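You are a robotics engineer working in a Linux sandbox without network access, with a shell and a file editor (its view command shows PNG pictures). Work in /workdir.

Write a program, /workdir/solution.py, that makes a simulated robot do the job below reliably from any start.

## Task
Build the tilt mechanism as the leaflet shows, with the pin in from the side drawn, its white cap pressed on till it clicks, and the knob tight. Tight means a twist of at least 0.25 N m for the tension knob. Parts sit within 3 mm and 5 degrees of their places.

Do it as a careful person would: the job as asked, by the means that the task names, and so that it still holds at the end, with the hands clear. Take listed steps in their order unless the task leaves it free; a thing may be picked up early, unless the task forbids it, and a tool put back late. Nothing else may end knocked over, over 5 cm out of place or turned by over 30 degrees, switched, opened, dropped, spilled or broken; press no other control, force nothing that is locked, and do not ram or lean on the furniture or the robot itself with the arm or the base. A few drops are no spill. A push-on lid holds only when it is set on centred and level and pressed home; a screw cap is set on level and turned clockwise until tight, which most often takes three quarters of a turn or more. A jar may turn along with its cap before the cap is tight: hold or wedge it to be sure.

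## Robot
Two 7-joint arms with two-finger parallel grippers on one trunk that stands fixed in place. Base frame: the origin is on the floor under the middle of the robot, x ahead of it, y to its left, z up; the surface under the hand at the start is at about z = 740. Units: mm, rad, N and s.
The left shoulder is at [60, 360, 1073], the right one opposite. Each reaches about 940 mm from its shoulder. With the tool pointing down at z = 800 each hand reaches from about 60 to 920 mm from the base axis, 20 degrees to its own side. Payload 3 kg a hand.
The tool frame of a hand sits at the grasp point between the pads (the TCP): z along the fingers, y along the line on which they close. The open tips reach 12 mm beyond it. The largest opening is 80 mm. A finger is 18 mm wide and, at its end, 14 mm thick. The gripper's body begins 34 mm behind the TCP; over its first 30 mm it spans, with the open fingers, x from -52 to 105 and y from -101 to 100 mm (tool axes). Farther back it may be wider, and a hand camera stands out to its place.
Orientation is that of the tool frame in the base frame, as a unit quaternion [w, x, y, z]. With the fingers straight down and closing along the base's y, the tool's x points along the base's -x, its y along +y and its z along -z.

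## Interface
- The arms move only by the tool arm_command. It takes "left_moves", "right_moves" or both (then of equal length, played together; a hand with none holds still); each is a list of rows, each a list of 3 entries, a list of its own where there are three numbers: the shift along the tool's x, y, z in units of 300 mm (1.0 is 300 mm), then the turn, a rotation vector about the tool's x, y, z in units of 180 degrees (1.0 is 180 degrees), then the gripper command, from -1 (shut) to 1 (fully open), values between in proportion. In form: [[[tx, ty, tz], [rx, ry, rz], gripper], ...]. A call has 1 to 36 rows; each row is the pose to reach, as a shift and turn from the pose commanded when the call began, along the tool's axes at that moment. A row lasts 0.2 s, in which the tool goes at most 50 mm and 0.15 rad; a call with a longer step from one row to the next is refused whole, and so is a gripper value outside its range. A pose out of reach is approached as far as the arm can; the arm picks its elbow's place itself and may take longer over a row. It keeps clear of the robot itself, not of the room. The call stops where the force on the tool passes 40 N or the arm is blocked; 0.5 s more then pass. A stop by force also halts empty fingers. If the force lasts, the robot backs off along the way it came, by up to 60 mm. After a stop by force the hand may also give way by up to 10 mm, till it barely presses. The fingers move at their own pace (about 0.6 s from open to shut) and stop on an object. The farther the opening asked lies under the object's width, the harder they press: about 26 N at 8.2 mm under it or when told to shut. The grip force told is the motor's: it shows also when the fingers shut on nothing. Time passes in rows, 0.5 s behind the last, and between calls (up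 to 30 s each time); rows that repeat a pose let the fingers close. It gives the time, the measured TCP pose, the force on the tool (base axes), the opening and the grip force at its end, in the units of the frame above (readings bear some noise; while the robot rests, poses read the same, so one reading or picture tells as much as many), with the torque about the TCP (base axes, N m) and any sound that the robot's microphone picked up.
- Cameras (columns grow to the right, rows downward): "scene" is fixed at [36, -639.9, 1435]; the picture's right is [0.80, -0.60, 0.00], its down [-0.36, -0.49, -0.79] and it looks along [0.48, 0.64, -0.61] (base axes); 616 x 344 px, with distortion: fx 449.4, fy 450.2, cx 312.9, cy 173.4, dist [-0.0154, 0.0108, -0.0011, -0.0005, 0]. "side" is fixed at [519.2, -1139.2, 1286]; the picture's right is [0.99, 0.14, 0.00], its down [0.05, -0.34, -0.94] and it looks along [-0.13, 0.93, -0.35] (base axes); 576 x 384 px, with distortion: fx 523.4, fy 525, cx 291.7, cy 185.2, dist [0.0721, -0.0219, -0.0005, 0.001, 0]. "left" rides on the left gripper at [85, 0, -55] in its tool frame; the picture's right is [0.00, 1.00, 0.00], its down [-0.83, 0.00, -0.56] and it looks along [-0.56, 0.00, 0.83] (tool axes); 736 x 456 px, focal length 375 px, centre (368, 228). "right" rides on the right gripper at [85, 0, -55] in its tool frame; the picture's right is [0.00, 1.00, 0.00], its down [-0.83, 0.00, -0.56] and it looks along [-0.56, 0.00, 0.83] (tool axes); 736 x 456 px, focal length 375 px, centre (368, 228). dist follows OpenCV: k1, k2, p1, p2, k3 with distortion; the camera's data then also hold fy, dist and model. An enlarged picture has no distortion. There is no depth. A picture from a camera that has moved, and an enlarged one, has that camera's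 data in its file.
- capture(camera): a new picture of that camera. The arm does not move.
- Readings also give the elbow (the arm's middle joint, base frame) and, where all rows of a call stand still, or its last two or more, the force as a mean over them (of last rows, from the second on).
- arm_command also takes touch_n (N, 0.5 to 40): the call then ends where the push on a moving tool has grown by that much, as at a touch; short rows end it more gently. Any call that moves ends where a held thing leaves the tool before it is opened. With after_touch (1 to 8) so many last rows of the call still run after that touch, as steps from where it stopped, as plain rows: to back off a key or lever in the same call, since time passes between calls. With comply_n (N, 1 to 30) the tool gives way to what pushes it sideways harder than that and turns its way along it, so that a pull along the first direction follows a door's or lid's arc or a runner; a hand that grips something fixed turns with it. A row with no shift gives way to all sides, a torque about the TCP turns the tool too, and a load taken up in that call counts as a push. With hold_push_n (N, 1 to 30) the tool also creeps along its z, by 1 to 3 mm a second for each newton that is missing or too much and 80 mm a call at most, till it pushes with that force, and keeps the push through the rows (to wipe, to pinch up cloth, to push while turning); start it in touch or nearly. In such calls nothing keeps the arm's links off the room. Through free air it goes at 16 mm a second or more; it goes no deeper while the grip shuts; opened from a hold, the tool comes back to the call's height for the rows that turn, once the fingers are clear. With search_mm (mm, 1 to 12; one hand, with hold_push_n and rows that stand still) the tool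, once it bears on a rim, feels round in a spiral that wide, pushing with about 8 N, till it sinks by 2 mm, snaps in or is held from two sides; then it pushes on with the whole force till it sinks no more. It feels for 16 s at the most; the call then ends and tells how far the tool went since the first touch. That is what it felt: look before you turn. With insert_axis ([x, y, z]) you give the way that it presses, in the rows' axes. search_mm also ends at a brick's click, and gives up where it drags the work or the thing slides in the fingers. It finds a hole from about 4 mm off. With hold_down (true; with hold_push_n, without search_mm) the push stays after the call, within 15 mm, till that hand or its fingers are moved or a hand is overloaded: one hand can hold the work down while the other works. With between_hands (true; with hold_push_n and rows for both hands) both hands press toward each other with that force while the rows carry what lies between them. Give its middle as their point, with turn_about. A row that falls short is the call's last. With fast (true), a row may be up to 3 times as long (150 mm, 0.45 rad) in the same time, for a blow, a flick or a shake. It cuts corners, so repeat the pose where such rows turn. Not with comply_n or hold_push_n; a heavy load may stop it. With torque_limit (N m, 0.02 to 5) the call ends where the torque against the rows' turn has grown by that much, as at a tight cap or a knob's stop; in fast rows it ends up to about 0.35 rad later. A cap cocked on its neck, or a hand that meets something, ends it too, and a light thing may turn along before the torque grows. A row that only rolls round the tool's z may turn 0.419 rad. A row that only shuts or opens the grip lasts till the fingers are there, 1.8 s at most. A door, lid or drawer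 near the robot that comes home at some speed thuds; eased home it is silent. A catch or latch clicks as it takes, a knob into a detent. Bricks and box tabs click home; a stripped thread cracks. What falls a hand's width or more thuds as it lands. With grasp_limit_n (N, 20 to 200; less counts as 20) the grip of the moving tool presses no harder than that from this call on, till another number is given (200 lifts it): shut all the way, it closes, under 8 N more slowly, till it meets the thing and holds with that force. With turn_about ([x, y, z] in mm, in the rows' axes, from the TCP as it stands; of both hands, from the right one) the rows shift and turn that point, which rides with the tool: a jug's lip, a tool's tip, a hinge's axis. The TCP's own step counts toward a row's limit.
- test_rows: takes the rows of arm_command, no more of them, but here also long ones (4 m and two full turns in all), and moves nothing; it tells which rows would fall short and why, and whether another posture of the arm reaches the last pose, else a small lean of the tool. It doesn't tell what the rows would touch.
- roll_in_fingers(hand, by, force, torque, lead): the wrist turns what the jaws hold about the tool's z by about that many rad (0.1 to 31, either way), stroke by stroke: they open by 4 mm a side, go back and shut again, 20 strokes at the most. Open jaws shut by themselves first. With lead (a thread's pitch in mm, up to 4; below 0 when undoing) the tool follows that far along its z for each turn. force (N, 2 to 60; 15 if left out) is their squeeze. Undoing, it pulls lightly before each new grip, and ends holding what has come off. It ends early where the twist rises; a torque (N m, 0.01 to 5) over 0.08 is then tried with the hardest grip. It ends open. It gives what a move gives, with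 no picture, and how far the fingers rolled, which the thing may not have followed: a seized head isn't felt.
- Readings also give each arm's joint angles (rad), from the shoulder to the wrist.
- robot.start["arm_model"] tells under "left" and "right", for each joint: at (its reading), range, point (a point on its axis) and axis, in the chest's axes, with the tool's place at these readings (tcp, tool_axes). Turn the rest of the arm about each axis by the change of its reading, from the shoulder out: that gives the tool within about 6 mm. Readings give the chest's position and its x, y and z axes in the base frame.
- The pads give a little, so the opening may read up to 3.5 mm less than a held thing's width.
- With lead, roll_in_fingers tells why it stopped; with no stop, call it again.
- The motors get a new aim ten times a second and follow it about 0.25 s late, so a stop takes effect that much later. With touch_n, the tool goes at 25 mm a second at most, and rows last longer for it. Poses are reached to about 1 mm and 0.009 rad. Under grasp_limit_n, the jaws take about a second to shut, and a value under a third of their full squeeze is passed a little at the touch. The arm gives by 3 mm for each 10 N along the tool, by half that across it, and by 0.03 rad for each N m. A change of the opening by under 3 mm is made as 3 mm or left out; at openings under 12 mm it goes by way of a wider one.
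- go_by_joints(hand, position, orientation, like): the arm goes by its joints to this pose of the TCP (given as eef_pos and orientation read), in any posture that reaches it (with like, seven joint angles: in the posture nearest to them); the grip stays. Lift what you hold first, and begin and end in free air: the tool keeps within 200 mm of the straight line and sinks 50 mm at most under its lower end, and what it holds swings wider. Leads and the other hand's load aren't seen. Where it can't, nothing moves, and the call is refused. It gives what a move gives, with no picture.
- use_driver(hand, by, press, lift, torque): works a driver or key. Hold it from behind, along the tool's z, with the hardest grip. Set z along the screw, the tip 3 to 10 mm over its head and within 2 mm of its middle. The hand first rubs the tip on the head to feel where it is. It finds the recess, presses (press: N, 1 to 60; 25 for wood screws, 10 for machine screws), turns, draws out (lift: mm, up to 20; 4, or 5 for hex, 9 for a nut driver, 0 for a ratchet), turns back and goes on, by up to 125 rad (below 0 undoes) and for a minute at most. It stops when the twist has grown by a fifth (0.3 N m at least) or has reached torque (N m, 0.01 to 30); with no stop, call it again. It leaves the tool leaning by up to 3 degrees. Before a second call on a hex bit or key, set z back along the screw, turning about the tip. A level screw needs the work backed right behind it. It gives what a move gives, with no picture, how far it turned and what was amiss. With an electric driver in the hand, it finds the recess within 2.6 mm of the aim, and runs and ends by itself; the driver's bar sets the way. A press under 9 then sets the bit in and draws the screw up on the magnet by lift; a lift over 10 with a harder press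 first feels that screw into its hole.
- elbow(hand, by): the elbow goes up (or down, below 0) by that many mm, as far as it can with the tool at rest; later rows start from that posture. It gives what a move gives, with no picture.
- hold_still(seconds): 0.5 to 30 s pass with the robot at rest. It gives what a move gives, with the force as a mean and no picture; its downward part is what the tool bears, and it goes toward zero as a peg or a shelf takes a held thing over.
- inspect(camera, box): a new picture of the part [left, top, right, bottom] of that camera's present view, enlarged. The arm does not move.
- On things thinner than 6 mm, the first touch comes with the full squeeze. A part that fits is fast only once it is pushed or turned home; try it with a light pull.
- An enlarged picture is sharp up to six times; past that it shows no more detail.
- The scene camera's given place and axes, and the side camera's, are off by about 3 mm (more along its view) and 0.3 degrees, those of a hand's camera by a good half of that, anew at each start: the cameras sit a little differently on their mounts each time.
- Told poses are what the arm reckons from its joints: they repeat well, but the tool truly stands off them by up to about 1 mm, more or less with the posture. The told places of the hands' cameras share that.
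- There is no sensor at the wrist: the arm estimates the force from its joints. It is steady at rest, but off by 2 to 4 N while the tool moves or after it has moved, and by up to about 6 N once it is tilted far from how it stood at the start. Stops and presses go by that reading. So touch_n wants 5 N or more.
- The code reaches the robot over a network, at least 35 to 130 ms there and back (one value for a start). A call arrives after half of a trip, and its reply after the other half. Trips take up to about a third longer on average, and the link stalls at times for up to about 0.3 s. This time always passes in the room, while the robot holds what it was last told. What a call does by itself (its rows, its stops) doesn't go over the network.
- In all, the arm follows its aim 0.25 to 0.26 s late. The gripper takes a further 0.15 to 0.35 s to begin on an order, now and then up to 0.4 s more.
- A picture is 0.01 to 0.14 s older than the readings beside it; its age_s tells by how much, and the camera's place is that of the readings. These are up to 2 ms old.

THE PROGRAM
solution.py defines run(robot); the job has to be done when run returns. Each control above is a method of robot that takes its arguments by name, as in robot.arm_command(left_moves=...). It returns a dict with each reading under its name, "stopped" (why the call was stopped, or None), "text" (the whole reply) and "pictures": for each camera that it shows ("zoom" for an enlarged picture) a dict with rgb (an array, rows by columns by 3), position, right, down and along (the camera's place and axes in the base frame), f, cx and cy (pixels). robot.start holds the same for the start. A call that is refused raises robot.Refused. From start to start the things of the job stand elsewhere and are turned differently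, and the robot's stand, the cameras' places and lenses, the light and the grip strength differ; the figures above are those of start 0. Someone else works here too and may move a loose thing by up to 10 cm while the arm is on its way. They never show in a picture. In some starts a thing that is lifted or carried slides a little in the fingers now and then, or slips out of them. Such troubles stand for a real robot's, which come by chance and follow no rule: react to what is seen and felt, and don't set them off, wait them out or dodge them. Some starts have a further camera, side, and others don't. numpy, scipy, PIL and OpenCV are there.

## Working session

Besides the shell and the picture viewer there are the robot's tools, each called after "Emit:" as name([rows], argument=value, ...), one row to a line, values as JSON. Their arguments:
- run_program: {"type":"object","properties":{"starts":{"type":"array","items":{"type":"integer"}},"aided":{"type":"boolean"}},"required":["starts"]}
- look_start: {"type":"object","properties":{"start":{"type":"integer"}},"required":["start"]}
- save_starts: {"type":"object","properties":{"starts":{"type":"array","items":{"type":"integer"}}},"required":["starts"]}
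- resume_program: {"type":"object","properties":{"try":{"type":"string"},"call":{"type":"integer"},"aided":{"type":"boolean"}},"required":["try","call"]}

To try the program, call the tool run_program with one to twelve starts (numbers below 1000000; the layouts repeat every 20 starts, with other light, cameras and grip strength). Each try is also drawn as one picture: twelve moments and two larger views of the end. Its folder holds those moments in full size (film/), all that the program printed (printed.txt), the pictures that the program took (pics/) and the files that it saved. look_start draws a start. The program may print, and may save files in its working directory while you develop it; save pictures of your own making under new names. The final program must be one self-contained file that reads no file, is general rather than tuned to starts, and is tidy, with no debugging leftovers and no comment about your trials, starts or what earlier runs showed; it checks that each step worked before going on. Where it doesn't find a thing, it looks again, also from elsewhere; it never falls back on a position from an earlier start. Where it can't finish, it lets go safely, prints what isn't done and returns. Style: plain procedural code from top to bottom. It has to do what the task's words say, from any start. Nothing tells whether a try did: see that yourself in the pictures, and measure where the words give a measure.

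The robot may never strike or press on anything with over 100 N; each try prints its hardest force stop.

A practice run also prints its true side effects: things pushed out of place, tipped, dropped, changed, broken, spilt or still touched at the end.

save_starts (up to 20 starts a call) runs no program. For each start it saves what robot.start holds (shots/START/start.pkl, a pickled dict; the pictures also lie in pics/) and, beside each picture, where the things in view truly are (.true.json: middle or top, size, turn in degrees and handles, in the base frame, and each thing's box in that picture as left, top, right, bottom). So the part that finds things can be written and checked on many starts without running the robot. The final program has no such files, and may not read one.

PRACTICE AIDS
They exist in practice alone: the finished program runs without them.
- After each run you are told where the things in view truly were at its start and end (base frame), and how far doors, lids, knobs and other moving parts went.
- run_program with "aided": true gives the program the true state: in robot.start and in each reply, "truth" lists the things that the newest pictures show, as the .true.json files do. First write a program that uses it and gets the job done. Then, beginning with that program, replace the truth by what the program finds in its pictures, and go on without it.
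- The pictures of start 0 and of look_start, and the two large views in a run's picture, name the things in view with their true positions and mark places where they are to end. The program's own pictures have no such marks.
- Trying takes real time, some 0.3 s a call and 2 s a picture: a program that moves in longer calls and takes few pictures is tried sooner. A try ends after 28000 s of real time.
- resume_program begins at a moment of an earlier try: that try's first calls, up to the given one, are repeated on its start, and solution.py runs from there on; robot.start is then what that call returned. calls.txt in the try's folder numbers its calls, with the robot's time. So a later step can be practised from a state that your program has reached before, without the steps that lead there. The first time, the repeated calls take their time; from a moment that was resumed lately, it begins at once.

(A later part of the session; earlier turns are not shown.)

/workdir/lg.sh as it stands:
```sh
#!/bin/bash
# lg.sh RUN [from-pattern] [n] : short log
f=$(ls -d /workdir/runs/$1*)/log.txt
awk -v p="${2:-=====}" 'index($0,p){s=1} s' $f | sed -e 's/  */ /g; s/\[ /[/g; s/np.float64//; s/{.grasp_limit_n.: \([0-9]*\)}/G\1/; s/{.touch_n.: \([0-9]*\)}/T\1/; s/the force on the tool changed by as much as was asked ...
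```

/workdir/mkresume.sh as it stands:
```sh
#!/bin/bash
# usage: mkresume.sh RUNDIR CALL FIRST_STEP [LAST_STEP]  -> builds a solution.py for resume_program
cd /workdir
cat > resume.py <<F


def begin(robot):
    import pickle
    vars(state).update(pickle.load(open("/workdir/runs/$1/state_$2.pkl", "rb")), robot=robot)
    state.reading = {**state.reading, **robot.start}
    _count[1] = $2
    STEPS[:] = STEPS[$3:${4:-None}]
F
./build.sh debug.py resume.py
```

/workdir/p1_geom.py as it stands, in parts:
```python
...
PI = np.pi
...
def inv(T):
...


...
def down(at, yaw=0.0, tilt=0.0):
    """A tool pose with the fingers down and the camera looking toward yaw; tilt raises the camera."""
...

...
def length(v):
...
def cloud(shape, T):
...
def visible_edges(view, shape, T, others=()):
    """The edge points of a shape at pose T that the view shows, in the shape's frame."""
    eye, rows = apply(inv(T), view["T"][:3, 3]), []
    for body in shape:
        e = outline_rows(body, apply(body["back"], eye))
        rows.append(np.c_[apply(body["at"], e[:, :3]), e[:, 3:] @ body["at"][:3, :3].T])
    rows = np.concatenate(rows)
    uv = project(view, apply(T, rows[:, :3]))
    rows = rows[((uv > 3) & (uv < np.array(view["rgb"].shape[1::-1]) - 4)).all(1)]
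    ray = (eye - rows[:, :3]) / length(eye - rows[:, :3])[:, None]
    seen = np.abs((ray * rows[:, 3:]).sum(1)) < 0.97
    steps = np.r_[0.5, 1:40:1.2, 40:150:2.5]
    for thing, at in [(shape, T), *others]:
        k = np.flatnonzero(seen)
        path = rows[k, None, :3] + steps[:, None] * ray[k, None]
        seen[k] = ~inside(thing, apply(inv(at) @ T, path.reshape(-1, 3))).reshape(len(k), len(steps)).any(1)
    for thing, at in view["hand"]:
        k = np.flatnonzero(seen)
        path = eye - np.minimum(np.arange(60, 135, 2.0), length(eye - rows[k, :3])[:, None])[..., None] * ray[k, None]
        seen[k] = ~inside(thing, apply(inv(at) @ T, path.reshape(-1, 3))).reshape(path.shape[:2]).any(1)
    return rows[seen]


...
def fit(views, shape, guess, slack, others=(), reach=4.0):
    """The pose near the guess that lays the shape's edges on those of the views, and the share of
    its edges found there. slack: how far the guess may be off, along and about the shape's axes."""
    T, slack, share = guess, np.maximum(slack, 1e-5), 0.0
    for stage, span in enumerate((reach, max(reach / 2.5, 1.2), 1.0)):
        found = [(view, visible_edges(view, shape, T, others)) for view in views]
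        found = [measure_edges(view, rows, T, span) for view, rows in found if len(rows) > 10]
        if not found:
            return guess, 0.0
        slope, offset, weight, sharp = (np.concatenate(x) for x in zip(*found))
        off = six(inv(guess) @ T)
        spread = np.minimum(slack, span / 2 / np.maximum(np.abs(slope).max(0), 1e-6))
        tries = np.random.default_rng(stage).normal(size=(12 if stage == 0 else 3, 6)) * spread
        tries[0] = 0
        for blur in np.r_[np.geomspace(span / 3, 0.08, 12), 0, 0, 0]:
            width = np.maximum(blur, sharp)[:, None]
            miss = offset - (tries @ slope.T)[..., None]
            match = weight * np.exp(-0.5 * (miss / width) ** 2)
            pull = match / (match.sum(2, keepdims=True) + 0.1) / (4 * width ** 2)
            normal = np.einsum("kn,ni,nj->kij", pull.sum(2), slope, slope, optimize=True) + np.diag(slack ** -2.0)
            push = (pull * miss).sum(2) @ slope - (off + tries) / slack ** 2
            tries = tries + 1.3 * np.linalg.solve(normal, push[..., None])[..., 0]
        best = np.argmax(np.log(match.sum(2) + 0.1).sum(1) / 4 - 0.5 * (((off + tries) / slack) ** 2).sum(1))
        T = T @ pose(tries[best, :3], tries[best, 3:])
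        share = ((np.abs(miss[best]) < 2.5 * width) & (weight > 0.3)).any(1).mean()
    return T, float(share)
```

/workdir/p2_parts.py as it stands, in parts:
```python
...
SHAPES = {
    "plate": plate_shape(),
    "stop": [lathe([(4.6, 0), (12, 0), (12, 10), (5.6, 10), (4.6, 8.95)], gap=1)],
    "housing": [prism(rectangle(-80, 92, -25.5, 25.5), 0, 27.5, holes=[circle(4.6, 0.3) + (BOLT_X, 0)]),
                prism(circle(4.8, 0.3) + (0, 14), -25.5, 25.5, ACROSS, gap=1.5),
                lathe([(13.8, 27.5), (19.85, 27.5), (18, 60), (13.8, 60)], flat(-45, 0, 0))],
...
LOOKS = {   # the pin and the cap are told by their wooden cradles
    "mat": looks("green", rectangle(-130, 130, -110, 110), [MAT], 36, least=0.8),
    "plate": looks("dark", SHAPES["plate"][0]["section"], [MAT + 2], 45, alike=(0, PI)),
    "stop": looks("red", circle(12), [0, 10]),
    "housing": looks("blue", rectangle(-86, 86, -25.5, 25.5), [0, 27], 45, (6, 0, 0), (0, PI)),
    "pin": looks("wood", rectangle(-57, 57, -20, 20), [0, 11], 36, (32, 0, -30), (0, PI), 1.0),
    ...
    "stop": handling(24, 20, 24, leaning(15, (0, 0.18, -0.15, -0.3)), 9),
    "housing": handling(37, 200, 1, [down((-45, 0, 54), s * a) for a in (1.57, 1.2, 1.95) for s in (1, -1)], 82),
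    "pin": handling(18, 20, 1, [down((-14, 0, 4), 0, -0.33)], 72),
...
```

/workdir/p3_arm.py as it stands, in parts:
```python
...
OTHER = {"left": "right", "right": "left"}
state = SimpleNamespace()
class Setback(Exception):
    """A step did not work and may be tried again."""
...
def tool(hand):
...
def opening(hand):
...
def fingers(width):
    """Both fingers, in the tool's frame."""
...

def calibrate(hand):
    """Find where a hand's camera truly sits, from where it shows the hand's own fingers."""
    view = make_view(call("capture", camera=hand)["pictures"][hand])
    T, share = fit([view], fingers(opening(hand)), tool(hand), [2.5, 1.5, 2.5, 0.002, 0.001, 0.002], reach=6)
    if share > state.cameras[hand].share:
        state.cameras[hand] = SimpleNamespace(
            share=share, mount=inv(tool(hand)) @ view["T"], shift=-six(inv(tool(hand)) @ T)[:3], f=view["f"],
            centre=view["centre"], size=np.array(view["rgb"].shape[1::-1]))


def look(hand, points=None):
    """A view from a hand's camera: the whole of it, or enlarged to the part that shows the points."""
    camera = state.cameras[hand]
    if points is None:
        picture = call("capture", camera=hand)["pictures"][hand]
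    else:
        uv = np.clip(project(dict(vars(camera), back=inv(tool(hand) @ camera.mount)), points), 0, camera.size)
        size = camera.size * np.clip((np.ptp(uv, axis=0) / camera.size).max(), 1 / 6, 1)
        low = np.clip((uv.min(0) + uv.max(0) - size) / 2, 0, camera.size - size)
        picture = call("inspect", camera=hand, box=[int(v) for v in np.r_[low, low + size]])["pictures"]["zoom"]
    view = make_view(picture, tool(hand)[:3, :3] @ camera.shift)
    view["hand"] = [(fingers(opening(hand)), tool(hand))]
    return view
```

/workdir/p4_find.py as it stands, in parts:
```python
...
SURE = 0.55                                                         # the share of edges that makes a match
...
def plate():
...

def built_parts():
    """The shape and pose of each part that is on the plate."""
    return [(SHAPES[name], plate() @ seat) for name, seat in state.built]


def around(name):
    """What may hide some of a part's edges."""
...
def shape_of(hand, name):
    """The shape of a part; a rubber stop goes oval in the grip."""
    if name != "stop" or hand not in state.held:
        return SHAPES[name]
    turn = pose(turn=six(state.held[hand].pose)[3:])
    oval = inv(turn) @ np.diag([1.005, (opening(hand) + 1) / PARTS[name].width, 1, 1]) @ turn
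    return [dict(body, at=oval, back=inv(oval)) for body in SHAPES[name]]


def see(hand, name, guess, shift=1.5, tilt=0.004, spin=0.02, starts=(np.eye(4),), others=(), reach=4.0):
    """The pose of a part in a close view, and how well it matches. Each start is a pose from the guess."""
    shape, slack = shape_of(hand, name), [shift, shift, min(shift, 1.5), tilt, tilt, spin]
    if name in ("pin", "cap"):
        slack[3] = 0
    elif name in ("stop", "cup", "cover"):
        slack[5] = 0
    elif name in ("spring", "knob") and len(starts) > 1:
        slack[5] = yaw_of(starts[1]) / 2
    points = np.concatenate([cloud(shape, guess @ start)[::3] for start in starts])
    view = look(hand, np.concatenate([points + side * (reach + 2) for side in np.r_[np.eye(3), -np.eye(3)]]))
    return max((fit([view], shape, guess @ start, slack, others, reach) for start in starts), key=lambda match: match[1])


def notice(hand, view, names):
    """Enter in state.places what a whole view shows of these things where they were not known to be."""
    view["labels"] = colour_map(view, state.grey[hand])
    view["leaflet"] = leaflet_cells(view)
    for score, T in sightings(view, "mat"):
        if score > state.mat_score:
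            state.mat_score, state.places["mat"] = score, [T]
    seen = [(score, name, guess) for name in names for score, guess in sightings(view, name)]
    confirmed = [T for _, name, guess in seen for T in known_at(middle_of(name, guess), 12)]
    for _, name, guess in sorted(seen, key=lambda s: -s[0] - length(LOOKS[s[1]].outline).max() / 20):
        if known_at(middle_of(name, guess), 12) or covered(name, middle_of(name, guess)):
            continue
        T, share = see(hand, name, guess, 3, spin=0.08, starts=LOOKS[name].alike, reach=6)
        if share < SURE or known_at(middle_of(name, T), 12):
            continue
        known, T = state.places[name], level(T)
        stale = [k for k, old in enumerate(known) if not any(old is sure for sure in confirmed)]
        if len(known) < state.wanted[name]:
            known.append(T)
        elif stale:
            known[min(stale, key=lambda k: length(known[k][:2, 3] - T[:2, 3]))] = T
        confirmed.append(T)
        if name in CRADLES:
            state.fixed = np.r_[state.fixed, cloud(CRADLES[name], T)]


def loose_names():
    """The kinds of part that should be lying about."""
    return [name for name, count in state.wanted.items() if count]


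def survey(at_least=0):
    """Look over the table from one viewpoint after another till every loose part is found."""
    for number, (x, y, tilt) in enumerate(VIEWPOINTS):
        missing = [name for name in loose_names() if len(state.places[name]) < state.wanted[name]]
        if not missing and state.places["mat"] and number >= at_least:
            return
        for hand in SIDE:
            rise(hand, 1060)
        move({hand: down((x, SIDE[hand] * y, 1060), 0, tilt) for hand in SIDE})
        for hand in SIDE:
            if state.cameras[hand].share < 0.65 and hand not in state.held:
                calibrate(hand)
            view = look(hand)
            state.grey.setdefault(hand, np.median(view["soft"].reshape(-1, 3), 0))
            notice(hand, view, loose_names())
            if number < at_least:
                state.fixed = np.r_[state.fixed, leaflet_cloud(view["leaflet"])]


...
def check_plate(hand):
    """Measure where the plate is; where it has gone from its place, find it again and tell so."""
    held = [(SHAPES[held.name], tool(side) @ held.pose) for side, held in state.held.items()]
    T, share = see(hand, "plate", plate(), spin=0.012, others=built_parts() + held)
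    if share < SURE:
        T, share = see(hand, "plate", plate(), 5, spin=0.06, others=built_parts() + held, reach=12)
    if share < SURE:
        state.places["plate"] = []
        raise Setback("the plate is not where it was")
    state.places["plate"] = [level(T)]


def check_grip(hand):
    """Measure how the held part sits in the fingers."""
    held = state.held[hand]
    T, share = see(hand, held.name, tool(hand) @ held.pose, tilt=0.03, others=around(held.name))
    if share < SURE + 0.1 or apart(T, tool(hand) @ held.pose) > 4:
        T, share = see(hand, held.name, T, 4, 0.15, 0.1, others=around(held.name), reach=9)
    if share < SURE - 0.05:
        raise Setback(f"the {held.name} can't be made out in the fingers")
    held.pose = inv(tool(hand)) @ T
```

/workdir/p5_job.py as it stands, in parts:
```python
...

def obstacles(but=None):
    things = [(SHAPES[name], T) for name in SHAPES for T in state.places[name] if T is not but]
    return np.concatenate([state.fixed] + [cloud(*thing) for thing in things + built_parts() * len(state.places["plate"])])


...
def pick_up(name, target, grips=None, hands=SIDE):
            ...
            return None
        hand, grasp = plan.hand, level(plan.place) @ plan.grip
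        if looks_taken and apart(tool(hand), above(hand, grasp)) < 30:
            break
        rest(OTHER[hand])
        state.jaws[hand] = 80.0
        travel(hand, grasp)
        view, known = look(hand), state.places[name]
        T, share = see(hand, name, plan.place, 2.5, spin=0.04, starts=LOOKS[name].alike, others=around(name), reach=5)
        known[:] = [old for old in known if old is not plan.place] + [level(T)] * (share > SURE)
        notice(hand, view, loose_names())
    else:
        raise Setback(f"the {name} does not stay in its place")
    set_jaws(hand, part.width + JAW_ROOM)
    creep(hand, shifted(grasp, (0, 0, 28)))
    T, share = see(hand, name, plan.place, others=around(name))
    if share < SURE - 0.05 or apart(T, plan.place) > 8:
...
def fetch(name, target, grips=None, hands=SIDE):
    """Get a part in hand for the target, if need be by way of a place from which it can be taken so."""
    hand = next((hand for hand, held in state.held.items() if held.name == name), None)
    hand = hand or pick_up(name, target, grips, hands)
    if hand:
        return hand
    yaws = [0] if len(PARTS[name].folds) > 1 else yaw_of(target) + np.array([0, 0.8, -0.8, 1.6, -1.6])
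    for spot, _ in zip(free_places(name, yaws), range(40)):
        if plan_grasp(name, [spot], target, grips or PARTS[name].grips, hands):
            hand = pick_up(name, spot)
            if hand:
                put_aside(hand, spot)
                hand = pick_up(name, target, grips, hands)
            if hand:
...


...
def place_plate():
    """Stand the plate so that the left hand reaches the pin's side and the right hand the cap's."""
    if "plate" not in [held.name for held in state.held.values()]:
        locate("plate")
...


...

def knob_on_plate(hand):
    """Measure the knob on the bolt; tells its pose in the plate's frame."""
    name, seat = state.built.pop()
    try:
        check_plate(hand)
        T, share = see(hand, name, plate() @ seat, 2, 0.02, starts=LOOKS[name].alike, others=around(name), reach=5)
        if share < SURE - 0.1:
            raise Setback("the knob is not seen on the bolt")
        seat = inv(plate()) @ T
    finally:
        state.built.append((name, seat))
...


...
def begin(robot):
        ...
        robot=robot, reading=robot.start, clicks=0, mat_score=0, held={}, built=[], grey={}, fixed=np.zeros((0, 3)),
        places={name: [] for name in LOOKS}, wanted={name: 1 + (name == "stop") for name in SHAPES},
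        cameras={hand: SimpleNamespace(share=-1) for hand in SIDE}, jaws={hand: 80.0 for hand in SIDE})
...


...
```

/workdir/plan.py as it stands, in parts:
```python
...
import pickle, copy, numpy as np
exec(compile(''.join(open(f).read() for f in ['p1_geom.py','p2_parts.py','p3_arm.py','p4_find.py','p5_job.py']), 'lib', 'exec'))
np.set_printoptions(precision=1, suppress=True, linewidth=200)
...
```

```bash
cd /workdir && cat > ed.py <<'E'
def sub(f, a, b, n=1):
    s = open(f).read(); assert s.count(a) == n, (f, a, s.count(a)); open(f, 'w').write(s.replace(a, b))
def redef(f, name, text):
    """replace a top-level def by text (empty: delete)"""
    import re
    s = open(f).read(); m = re.search(rf'^def {name}\(.*?(?=\n\n\n|\Z)', s, re.S | re.M); assert m, name
    end = m.end() + (3 if not text and s[m.end():m.end()+3] == '\n\n\n' else 0)
    out = s[:m.start()] + text.strip('\n') + s[end:]
    open(f, 'w').write(out if out.endswith('\n') else out + '\n')
E
python - <<'E'
from ed import *
sub('p2_parts.py', '[down((-45, 0, 54), s * a) for a in (1.57, 1.2, 1.95) for s in (1, -1)]', '[down((-45, 0, 54), yaw) for yaw in (-PI / 2, PI / 2)]')
sub('p1_geom.py', 'np.arange(60, 135, 2.0)', 'np.arange(56, 220, 2.0)')
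sub('p1_geom.py', 'share = ((np.abs(miss[best]) < 2.5 * width) & (weight > 0.3)).any(1).mean()', 'share = ((np.abs(miss[best]) < 2.5 * width) & (weight > 0.3)).any(1).sum() / max(len(weight), 50)')
sub('p3_arm.py', '''def calibrate(hand):''', '''def in_hand(hand):
    """The shape and pose of a hand's fingers, and of what they hold."""
    held = [state.held[hand]] if hand in state.held else []
    return [(fingers(opening(hand)), tool(hand))] + [(SHAPES[part.name], tool(hand) @ part.pose) for part in held]


def calibrate(hand):''')
sub('p3_arm.py', 'view["hand"] = [(fingers(opening(hand)), tool(hand))]', 'view["hand"] = in_hand(hand)')
redef('p4_find.py', 'built_parts', '''
def scenery():
    """The name and pose of each part that is known to be on the table or on the plate."""
    built = [(name, T @ seat) for T in state.places["plate"] for name, seat in state.built]
    return [(name, T) for name in SHAPES for T in state.places[name]] + built


def holder(name):
    """The hand that holds such a part, or None."""
    return next((hand for hand, held in state.held.items() if held.name == name), None)


def loose(name):
    """How many parts of a kind should be lying about."""
    return 1 + (name == "stop") - bool(holder(name)) - [kind for kind, _ in state.built].count(name)
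''')
redef('p4_find.py', 'around', '')
redef('p4_find.py', 'loose_names', '')
sub('p4_find.py', 'if name != "stop" or hand not in state.held:', 'if name != "stop" or holder(name) != hand:')
sub('p4_find.py', 'starts=(np.eye(4),), others=(), reach=4.0):', 'starts=(np.eye(4),), reach=4.0):')
sub('p4_find.py', '''    return max((fit(''', '''    view["hand"] = view["hand"][:1 if holder(name) == hand else 2]
    others = [(SHAPES[kind], T) for kind, T in scenery() if kind != name] + in_hand(OTHER[hand])
    others = [(thing, T) for thing, T in others if length((T - guess)[:3, 3]) < 150]
    return max((fit(''')
sub('p4_find.py', 'def notice(hand, view, names):', 'def notice(hand, view):')
sub('p4_find.py', 'shows of these things where', 'shows of loose parts where')
sub('p4_find.py', 'for name in names for score', 'for name in SHAPES if loose(name) for score')
sub('p4_find.py', 'len(known) < state.wanted[name]', 'len(known) < loose(name)')
sub('p4_find.py', '[name for name in loose_names() if len(state.places[name]) < state.wanted[name]]', '[name for name in SHAPES if len(state.places[name]) < loose(name)]')
sub('p4_find.py', 'notice(hand, view, loose_names())', 'notice(hand, view)')
sub('p4_find.py', '''    held = [(SHAPES[held.name], tool(side) @ held.pose) for side, held in state.held.items()]
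''', '')
sub('p4_find.py', ', others=built_parts() + held', '', 2)
sub('p4_find.py', ', others=around(held.name)', '', 2)
s = open('p5_job.py').read()
s = s.replace(', others=around(name)', '').replace('notice(hand, view, loose_names())', 'notice(hand, view)')
import re
s = re.sub(r' *state\.wanted\[[^]]*\] -= 1\n', '', s)
s = s.replace(' wanted={name: 1 + (name == "stop") for name in SHAPES},', '')
s = s.replace('''    hand = next((hand for hand, held in state.held.items() if held.name == name), None)
    hand = hand or pick_up''', '    hand = holder(name) or pick_up')
s = s.replace('if "plate" not in [held.name for held in state.held.values()]:', 'if not holder("plate"):')
open('p5_job.py', 'w').write(s)
redef('p5_job.py', 'obstacles', '''
def obstacles(but=None):
    return np.concatenate([state.fixed] + [cloud(SHAPES[name], T) for name, T in scenery() if T is not but])
''')
redef('p5_job.py', 'knob_on_plate', '''
def knob_on_plate(hand):
    """Measure the knob on the bolt; tells its pose in the plate's frame."""
    check_plate(hand)
    T, share = see(hand, "knob", plate() @ state.built[-1][1], 2, 0.02, starts=LOOKS["knob"].alike, reach=5)
    if share < SURE - 0.1:
        raise Setback("the knob is not seen on the bolt")
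    state.built[-1] = "knob", inv(plate()) @ T
    return state.built[-1][1]
''')
E
grep -n "wanted\|around(\|built_parts\|loose_names" p*.py; ./mkresume.sh 023_start62 102 4
```

```text
1374 solution.py
```

Emit:
resume_program(try="023_start62", call=102)

```text
start 62: the program ran to its end; ended at 615 s after 283 calls; force stops 0; side effects: none; picture: runs/024_start62/film.png
truly, at the start (base frame, mm): seat plate middle [726.0, 155.0, 791.0], turned 139.0 degrees; rubber stop middle [497.0, 99.0, 745.0], turned -119.0 degrees; rubber stop middle [481.0, 187.0, 745.0], turned 85.0 degrees; rocker housing middle [532.0, 461.0, 770.0], turned 89.0 degrees; pivot pin middle [644.0, 452.0, 770.0], turned 0.0 degrees; spring cup middle [588.0, -168.0, 745.0], turned 51.0 degrees; tilt spring middle [660.0, -127.0, 760.0], turned 156.0 degrees; spring cover middle [772.0, -203.0, 753.0], turned 126.0 degrees; pin cap middle [557.0, -40.0, 769.0], turned 180.0 degrees; tension knob middle [750.0, -59.0, 754.0], turned 34.0 degrees
truly, at the end (base frame, mm): seat plate middle [631.0, 81.0, 791.0], turned -92.0 degrees; rubber stop middle [497.0, 99.0, 745.0], turned -119.0 degrees; rubber stop middle [617.0, 127.0, 751.0], turned 161.0 degrees; rocker housing middle [637.0, 81.0, 786.0], turned -92.0 degrees; pivot pin middle [631.0, 83.0, 770.0], turned -2.0 degrees; spring cup middle [681.0, 79.0, 789.0], turned 58.0 degrees; tilt spring middle [681.0, 79.0, 807.0], turned 158.0 degrees; spring cover middle [681.0, 79.0, 816.0], turned 138.0 degrees; pin cap middle [629.0, 43.0, 770.0], turned 178.0 degrees; tension knob middle [681.0, 79.0, 844.0], turned -86.0 degrees
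The tilt mechanism is built.
```

```bash
cd /workdir; head -3 runs/023_start62/calls.txt; sed -n '47,51p;100,104p' runs/023_start62/calls.txt; wc -l runs/02[34]*/calls.txt; head -3 runs/024_start62/calls.txt;  sed -n '100,106p' runs/024_start62/calls.txt; ./lg.sh 024 ===== 75
```

```text
1 0.1 s capture
2 0.2 s capture
3 1.6 s arm_command
47 47.7 s arm_command
48 47.8 s inspect
49 49.7 s arm_command
50 52.1 s arm_command
51 52.1 s capture
100 110.4 s arm_command
101 110.5 s inspect
102 110.7 s inspect
103 112.3 s arm_command
104 114.9 s arm_command
  248 runs/023_start62/calls.txt
  385 runs/024_start62/calls.txt
  633 total
1 0.1 s capture
2 0.2 s capture
3 1.6 s arm_command
100 110.4 s arm_command
101 110.4 s inspect
102 110.7 s inspect
103 112.2 s arm_command
104 115.6 s arm_command
105 118.6 s arm_command
106 118.6 s capture
===== the housing after call 102
 plan housing ('left', (2.9), array([538.21, 460.95, 738.75]), 'gap 20.3', 'tilt 0.00')
 [103 t=112] l 1 [503.9 166.6 866.2] yaw -98 F [0.2 -0.7 0.3] o 79.9 g 0.1 
 [104 t=116] l 14 [546.8 325.2 866.6] yaw 3 F [0.2 -0.3 -0.1] o 79.9 g 0.0 
 [105 t=119] l 12 [583.6 460.7 866.5] yaw 89 F [0.5 0. 1.1] o 79.9 g 0.1 
 see 001 l housing 0.80 [0.8, 0.51] at [537.03 461.68 739.6 ] yaw 179.1 moved [1.19 -0.72 0.85 -0.12 0.06 -0.02] 
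 plan housing ('left', (2.91), array([537.03, 461.68, 739.6 ]), 'gap 21.8', 'tilt 0.00')
 [108 t=121] l 2 [583.6 460.7 866.6] yaw 89 F [0.4 0.2 1. ] o 51.2 g 0.1 G200 
 [109 t=123] l 3 [582.5 461.1 822.7] yaw 89 F [0. 0.1 -0.1] o 51.2 g 0.0 T12 
 see 002 l housing 0.84 at [536.73 461.6 739.33] yaw 179.3 moved [0.3 0.09 -0.27 -0.2 -0.02 0.12] 
 [111 t=125] l 3 [581.7 461. 792.6] yaw 89 F [-0.6 0.1 0.2] o 51.2 g 0.0 T8 
 [112 t=126] l 2 [581.8 460.9 792.7] yaw 89 F [-0.5 0.2 0.5] o 40.9 g 0.1 G200 
 [113 t=128] l 2 [582. 460.9 792.9] yaw 89 F [-0.4 0.5 0.6] o 38.0 g 17.5 G20 
 [114 t=130] l 2 [582. 460.8 793. ] yaw 89 F [-0.3 0. 1.1] o 38.0 g 34.5 G200 
 [115 t=132] l 3 [582.5 460.1 905.9] yaw 89 F [1. 0.4 -4.6] o 38.0 g 33.9 
 [116 t=135] l 14 [584.5 246. 905.3] yaw -11 F [-0.2 -1.5 -4.5] o 38.0 g 33.9 
 [117 t=139] l 11 [584. 78.2 905.5] yaw -90 F [0. -1.1 -4.7] o 38.0 g 34.1 
 see 003 l plate 0.83 at [630.2 77.74 742.7 ] yaw 0.2 moved [0.09 -0.1 -0. -0.08 -0.05 0.01] 
 see 004 l housing 0.83 at [627.93 76.71 849.81] yaw 0.1 moved [-1.43 -1.71 -2.08 -0.31 1.5 -0.41] [-2.27 -1.02 107.11 -0.24 1.42 -0.18]
 [120 t=140] l 1 [583.7 78.8 896.1] yaw -90 F [1.3 -1.1 -4.5] o 38.0 g 34.2 T12 
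 [121 t=141] l 1 [584.4 80. 896.4] yaw -90 F [1.5 -1.1 -4.4] o 38.0 g 34.0 T12 
 [122 t=142] l 1 [584.5 79. 896.4] yaw -90 F [0.8 -1. -5.5] o 38.0 g 34.2 T12 
 [123 t=146] l 9 [584.5 79.1 809.9] yaw -90 F [-0.5 -0.8 -3.6] o 38.0 g 33.4 T8 
 [124 t=147] l 2 [584.9 78.9 809.6] yaw -90 F [-0.9 -1.1 1.3] o 49.8 g 0.0 G200 
 [125 t=148] l 3 [584.8 79.1 864.8] yaw -90 F [0. -0.8 -0.2] o 49.8 g 0.1 
 see 005 l plate 0.56 at [630.13 77.62 742.46] yaw 0.3 moved [-0.07 -0.12 -0.24 -0.09 -0.16 0.04] 
 see 006 l housing 0.82 at [630.8 77.88 755.53] yaw 0.6 moved [0.67 0.26 -0.93 -0.29 -0.18 0.28] [0.67 0.26 13.07 -0.29 -0.18 0.28]
===== the pin after call 127
 plan pin ('left', (3.99), array([644.98, 481.63, 767.89]), 'gap 7.1', 'tilt 0.33')
 [128 t=152] l 11 [643.9 495.8 867.4] yaw -90 F [0.3 0.8 1.7] o 79.9 g 0.0 
 see 007 l pin 0.85 [0.85, 0.43] at [644.9 480.35 768.92] yaw -89.8 moved [1.28 -0.08 1.03 0. 0.01 0.22] 
 see 008 l pin 0.19 [0.17, 0.19] at [664.21 -230.55 768.87] yaw -82.4 moved [64.48 -1.04 -1.13 0.05 0. -177.43] 
 see 009 l cap 0.38 [0.35, 0.26, 0.38, 0.23] at [673.7 -235.11 766.42] yaw -12.0 moved [-15.92 -2.22 -2.58 -0.1 0. 178.03] 
 see 010 l cover 0.81 at [771.34 -183.82 743.78] yaw -0.0 moved [0.34 -4.82 3.78 0.08 -0.05 0. ] 
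 see 011 l cap 0.20 [0.2, 0.16, 0.19, 0.2] at [665.82 -300.28 772.29] yaw 49.6 moved [-3.08 0.87 3.29 -0. -0.02 -0.35] 
 plan pin ('left', (4.2), array([644.9 , 480.35, 768.92]), 'gap 6.2', 'tilt 0.33')
 [135 t=155] l 2 [644. 495.8 867.1] yaw -90 F [0.5 1.4 1.6] o 31.7 g 0.0 G200 
 [136 t=158] l 4 [644.4 494.2 801.6] yaw -90 F [0.3 0.7 0.4] o 31.7 g 0.1 T12 
 see 012 l pin 0.87 at [644.88 480.23 769.86] yaw -89.9 moved [0.12 -0.02 0.94 -0. -0.02 -0.07] 
 [138 t=160] l 3 [644.4 494.3 774.1] yaw -90 F [-1.4 0.8 1.2] o 31.7 g 0.0 T8 
 [139 t=162] l 2 [644.4 494.3 774.1] yaw -90 F [-1.2 0.8 1.5] o 21.8 g 0.1 G200 
 [140 t=163] l 2 [644.5 494.3 774.1] yaw -90 F [-1.1 0.7 1.5] o 17.2 g 20.4 G20 
 [141 t=164] l 3 [644. 494.3 865.6] yaw -90 F [-0.5 0.4 -0.2] o 17.2 g 20.5 
 [142 t=166] l 8 [629.9 204.7 866.8] yaw -90 F [0.9 1.1 0.1] o 17.2 g 19.9 
 see 013 l plate 0.80 at [630.54 77.78 742.92] yaw 0.3 moved [0.41 0.16 0.46 0.04 -0.11 -0.01] 
 see 014 l pin 0.92 at [629.7 191.14 861.71] yaw -89.7 moved [-0.52 -0.57 -0.87 -0. 0.06 0.31] [-0.3 113.36 118.78 0.05 -0.1 -89.95]
 [145 t=168] l 1 [630.4 206.3 866.9] yaw -90 F [0.5 0.5 -0.3] o 17.2 g 19.3 T12 
 [146 t=172] l 5 [630.4 204.9 776.1] yaw -90 F [-0.5 1.2 -0.3] o 17.2 g 20.2 T12 
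 see 015 l plate 0.87 at [630.4 77.77 743.12] yaw 0.4 moved [-0.13 -0.01 0.19 -0.12 -0.18 0.15] 
 see 016 l pin 0.92 at [630.48 190.7 772. ] yaw -89.7 moved [0.65 0.26 1.01 0. -0.09 -0.11] [0.9 112.93 28.88 -0.03 -0.03 -90.14]
 [149 t=173] l 1 [629.7 197.3 774.7] yaw -90 F [-0.3 1.1 -0.6] o 17.2 g 20.2 T12 
 [150 t=174] l 2 [630.1 180.4 775.2] yaw -90 F [-0.8 1.1 -0.2] o 17.2 g 20.2 T10 
 see 017 l plate 0.88 at [629.93 78.14 743.26] yaw 0.4 moved [-0.47 0.37 0.14 -0.18 -0.2 0.02] 
 [152 t=176] l 3 [629. 152.8 774.4] yaw -90 F [-0.2 0.7 0.6] o 17.2 g 20.3 T10 
 see 018 l plate 0.84 at [630.13 77.8 743.2 ] yaw 0.3 moved [0.2 -0.33 -0.06 -0.2 -0.18 -0.1 ] 
 [154 t=178] l 3 [629.7 128.2 775.4] yaw -90 F [-0.1 1. -0.9] o 17.2 g 20.5 T10 
 see 019 l plate 0.83 at [630.1 77.81 743.07] yaw 0.3 moved [-0.03 0.01 -0.13 -0.21 -0.17 -0.03] 
 [156 t=179] l 1 [630. 122.1 775.3] yaw -90 F [0.4 1.8 -0.2] o 17.2 g 20.2 T10 
 see 020 l plate 0.80 at [630.23 77.5 743.17] yaw 0.4 moved [0.13 -0.31 0.1 -0.23 -0.13 0.04] 
 [158 t=181] l 2 [630. 122.1 775.3] yaw -90 F [0.1 0.5 0.4] o 29.0 g 0.0 G200 
 [159 t=183] l 3 [630.1 122.1 830.3] yaw -90 F [0.1 1.1 0.8] o 29.0 g 0.1 
 see 021 l plate 0.78 at [630.31 77.88 742.73] yaw 0.3 moved [0.08 0.37 -0.44 0.08 -0.07 -0.09] 
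 see 022 l pin 0.90 at [630.04 107.55 769.89] yaw -89.9 moved [0.32 -0.13 -0.54 -0. 0.37 -0.16] [-0.13 29.68 27.16 0.29 0.29 -90.17]
===== putting the cap on after call 161
 plan cap ('right', (12.64), array([556.93, -30.36, 770.42]), 'gap 0.6', 'tilt 0.33')
 [162 t=184] l 1 [630.3 121.8 865. ] yaw -90 F [1.2 1.5 0.2] o 29.0 g 0.0 
 [163 t=187] l 13 [539.1 527.5 1050.7] yaw 0 F [0.8 -0.3 -0.3] o 29.0 g 0.1 
 [164 t=190] r 13 [556.9 -45. 865.2] yaw 90 F [1.4 -0.8 0.3] o 79.9 g 0.0 
 see 023 r cap 0.97 [0.97, 0.56, 0.66, 0.49] at [557.56 -32.1 769.56] yaw 89.3 moved [-1.74 -0.64 -0.86 -0. 0.01 -0.24] 
 see 024 r cap 0.40 [0.36, 0.23, 0.4, 0.23] at [636.49 416.43 771.1 ] yaw 172.3 moved [-20.01 -4.57 2.1 0.07 0. 172.31] 
 see 025 r cap 0.45 [0.45, 0.22, 0.42, 0.22] at [657.39 489.36 770.3 ] yaw -8.1 moved [0.89 5.36 1.3 -0. -0.01 -8.14] 
 plan cap ('right', (12.22), array([557.56, -32.1 , 769.56]), 'gap 0.3', 'tilt 0.33')
 [169 t=193] r 2 [556.9 -45.2 865.5] yaw 89 F [1.8 -0.9 0.4] o 32.0 g 0.1 G200 
 [170 t=196] r 3 [557.8 -46.9 806. ] yaw 89 F [1.7 -0.7 0.4] o 32.0 g 0.1 T12 
 see 026 r cap 0.90 at [557.37 -31.82 769. ] yaw 89.4 moved [0.28 0.19 -0.56 -0. -0.13 0.06] 
```

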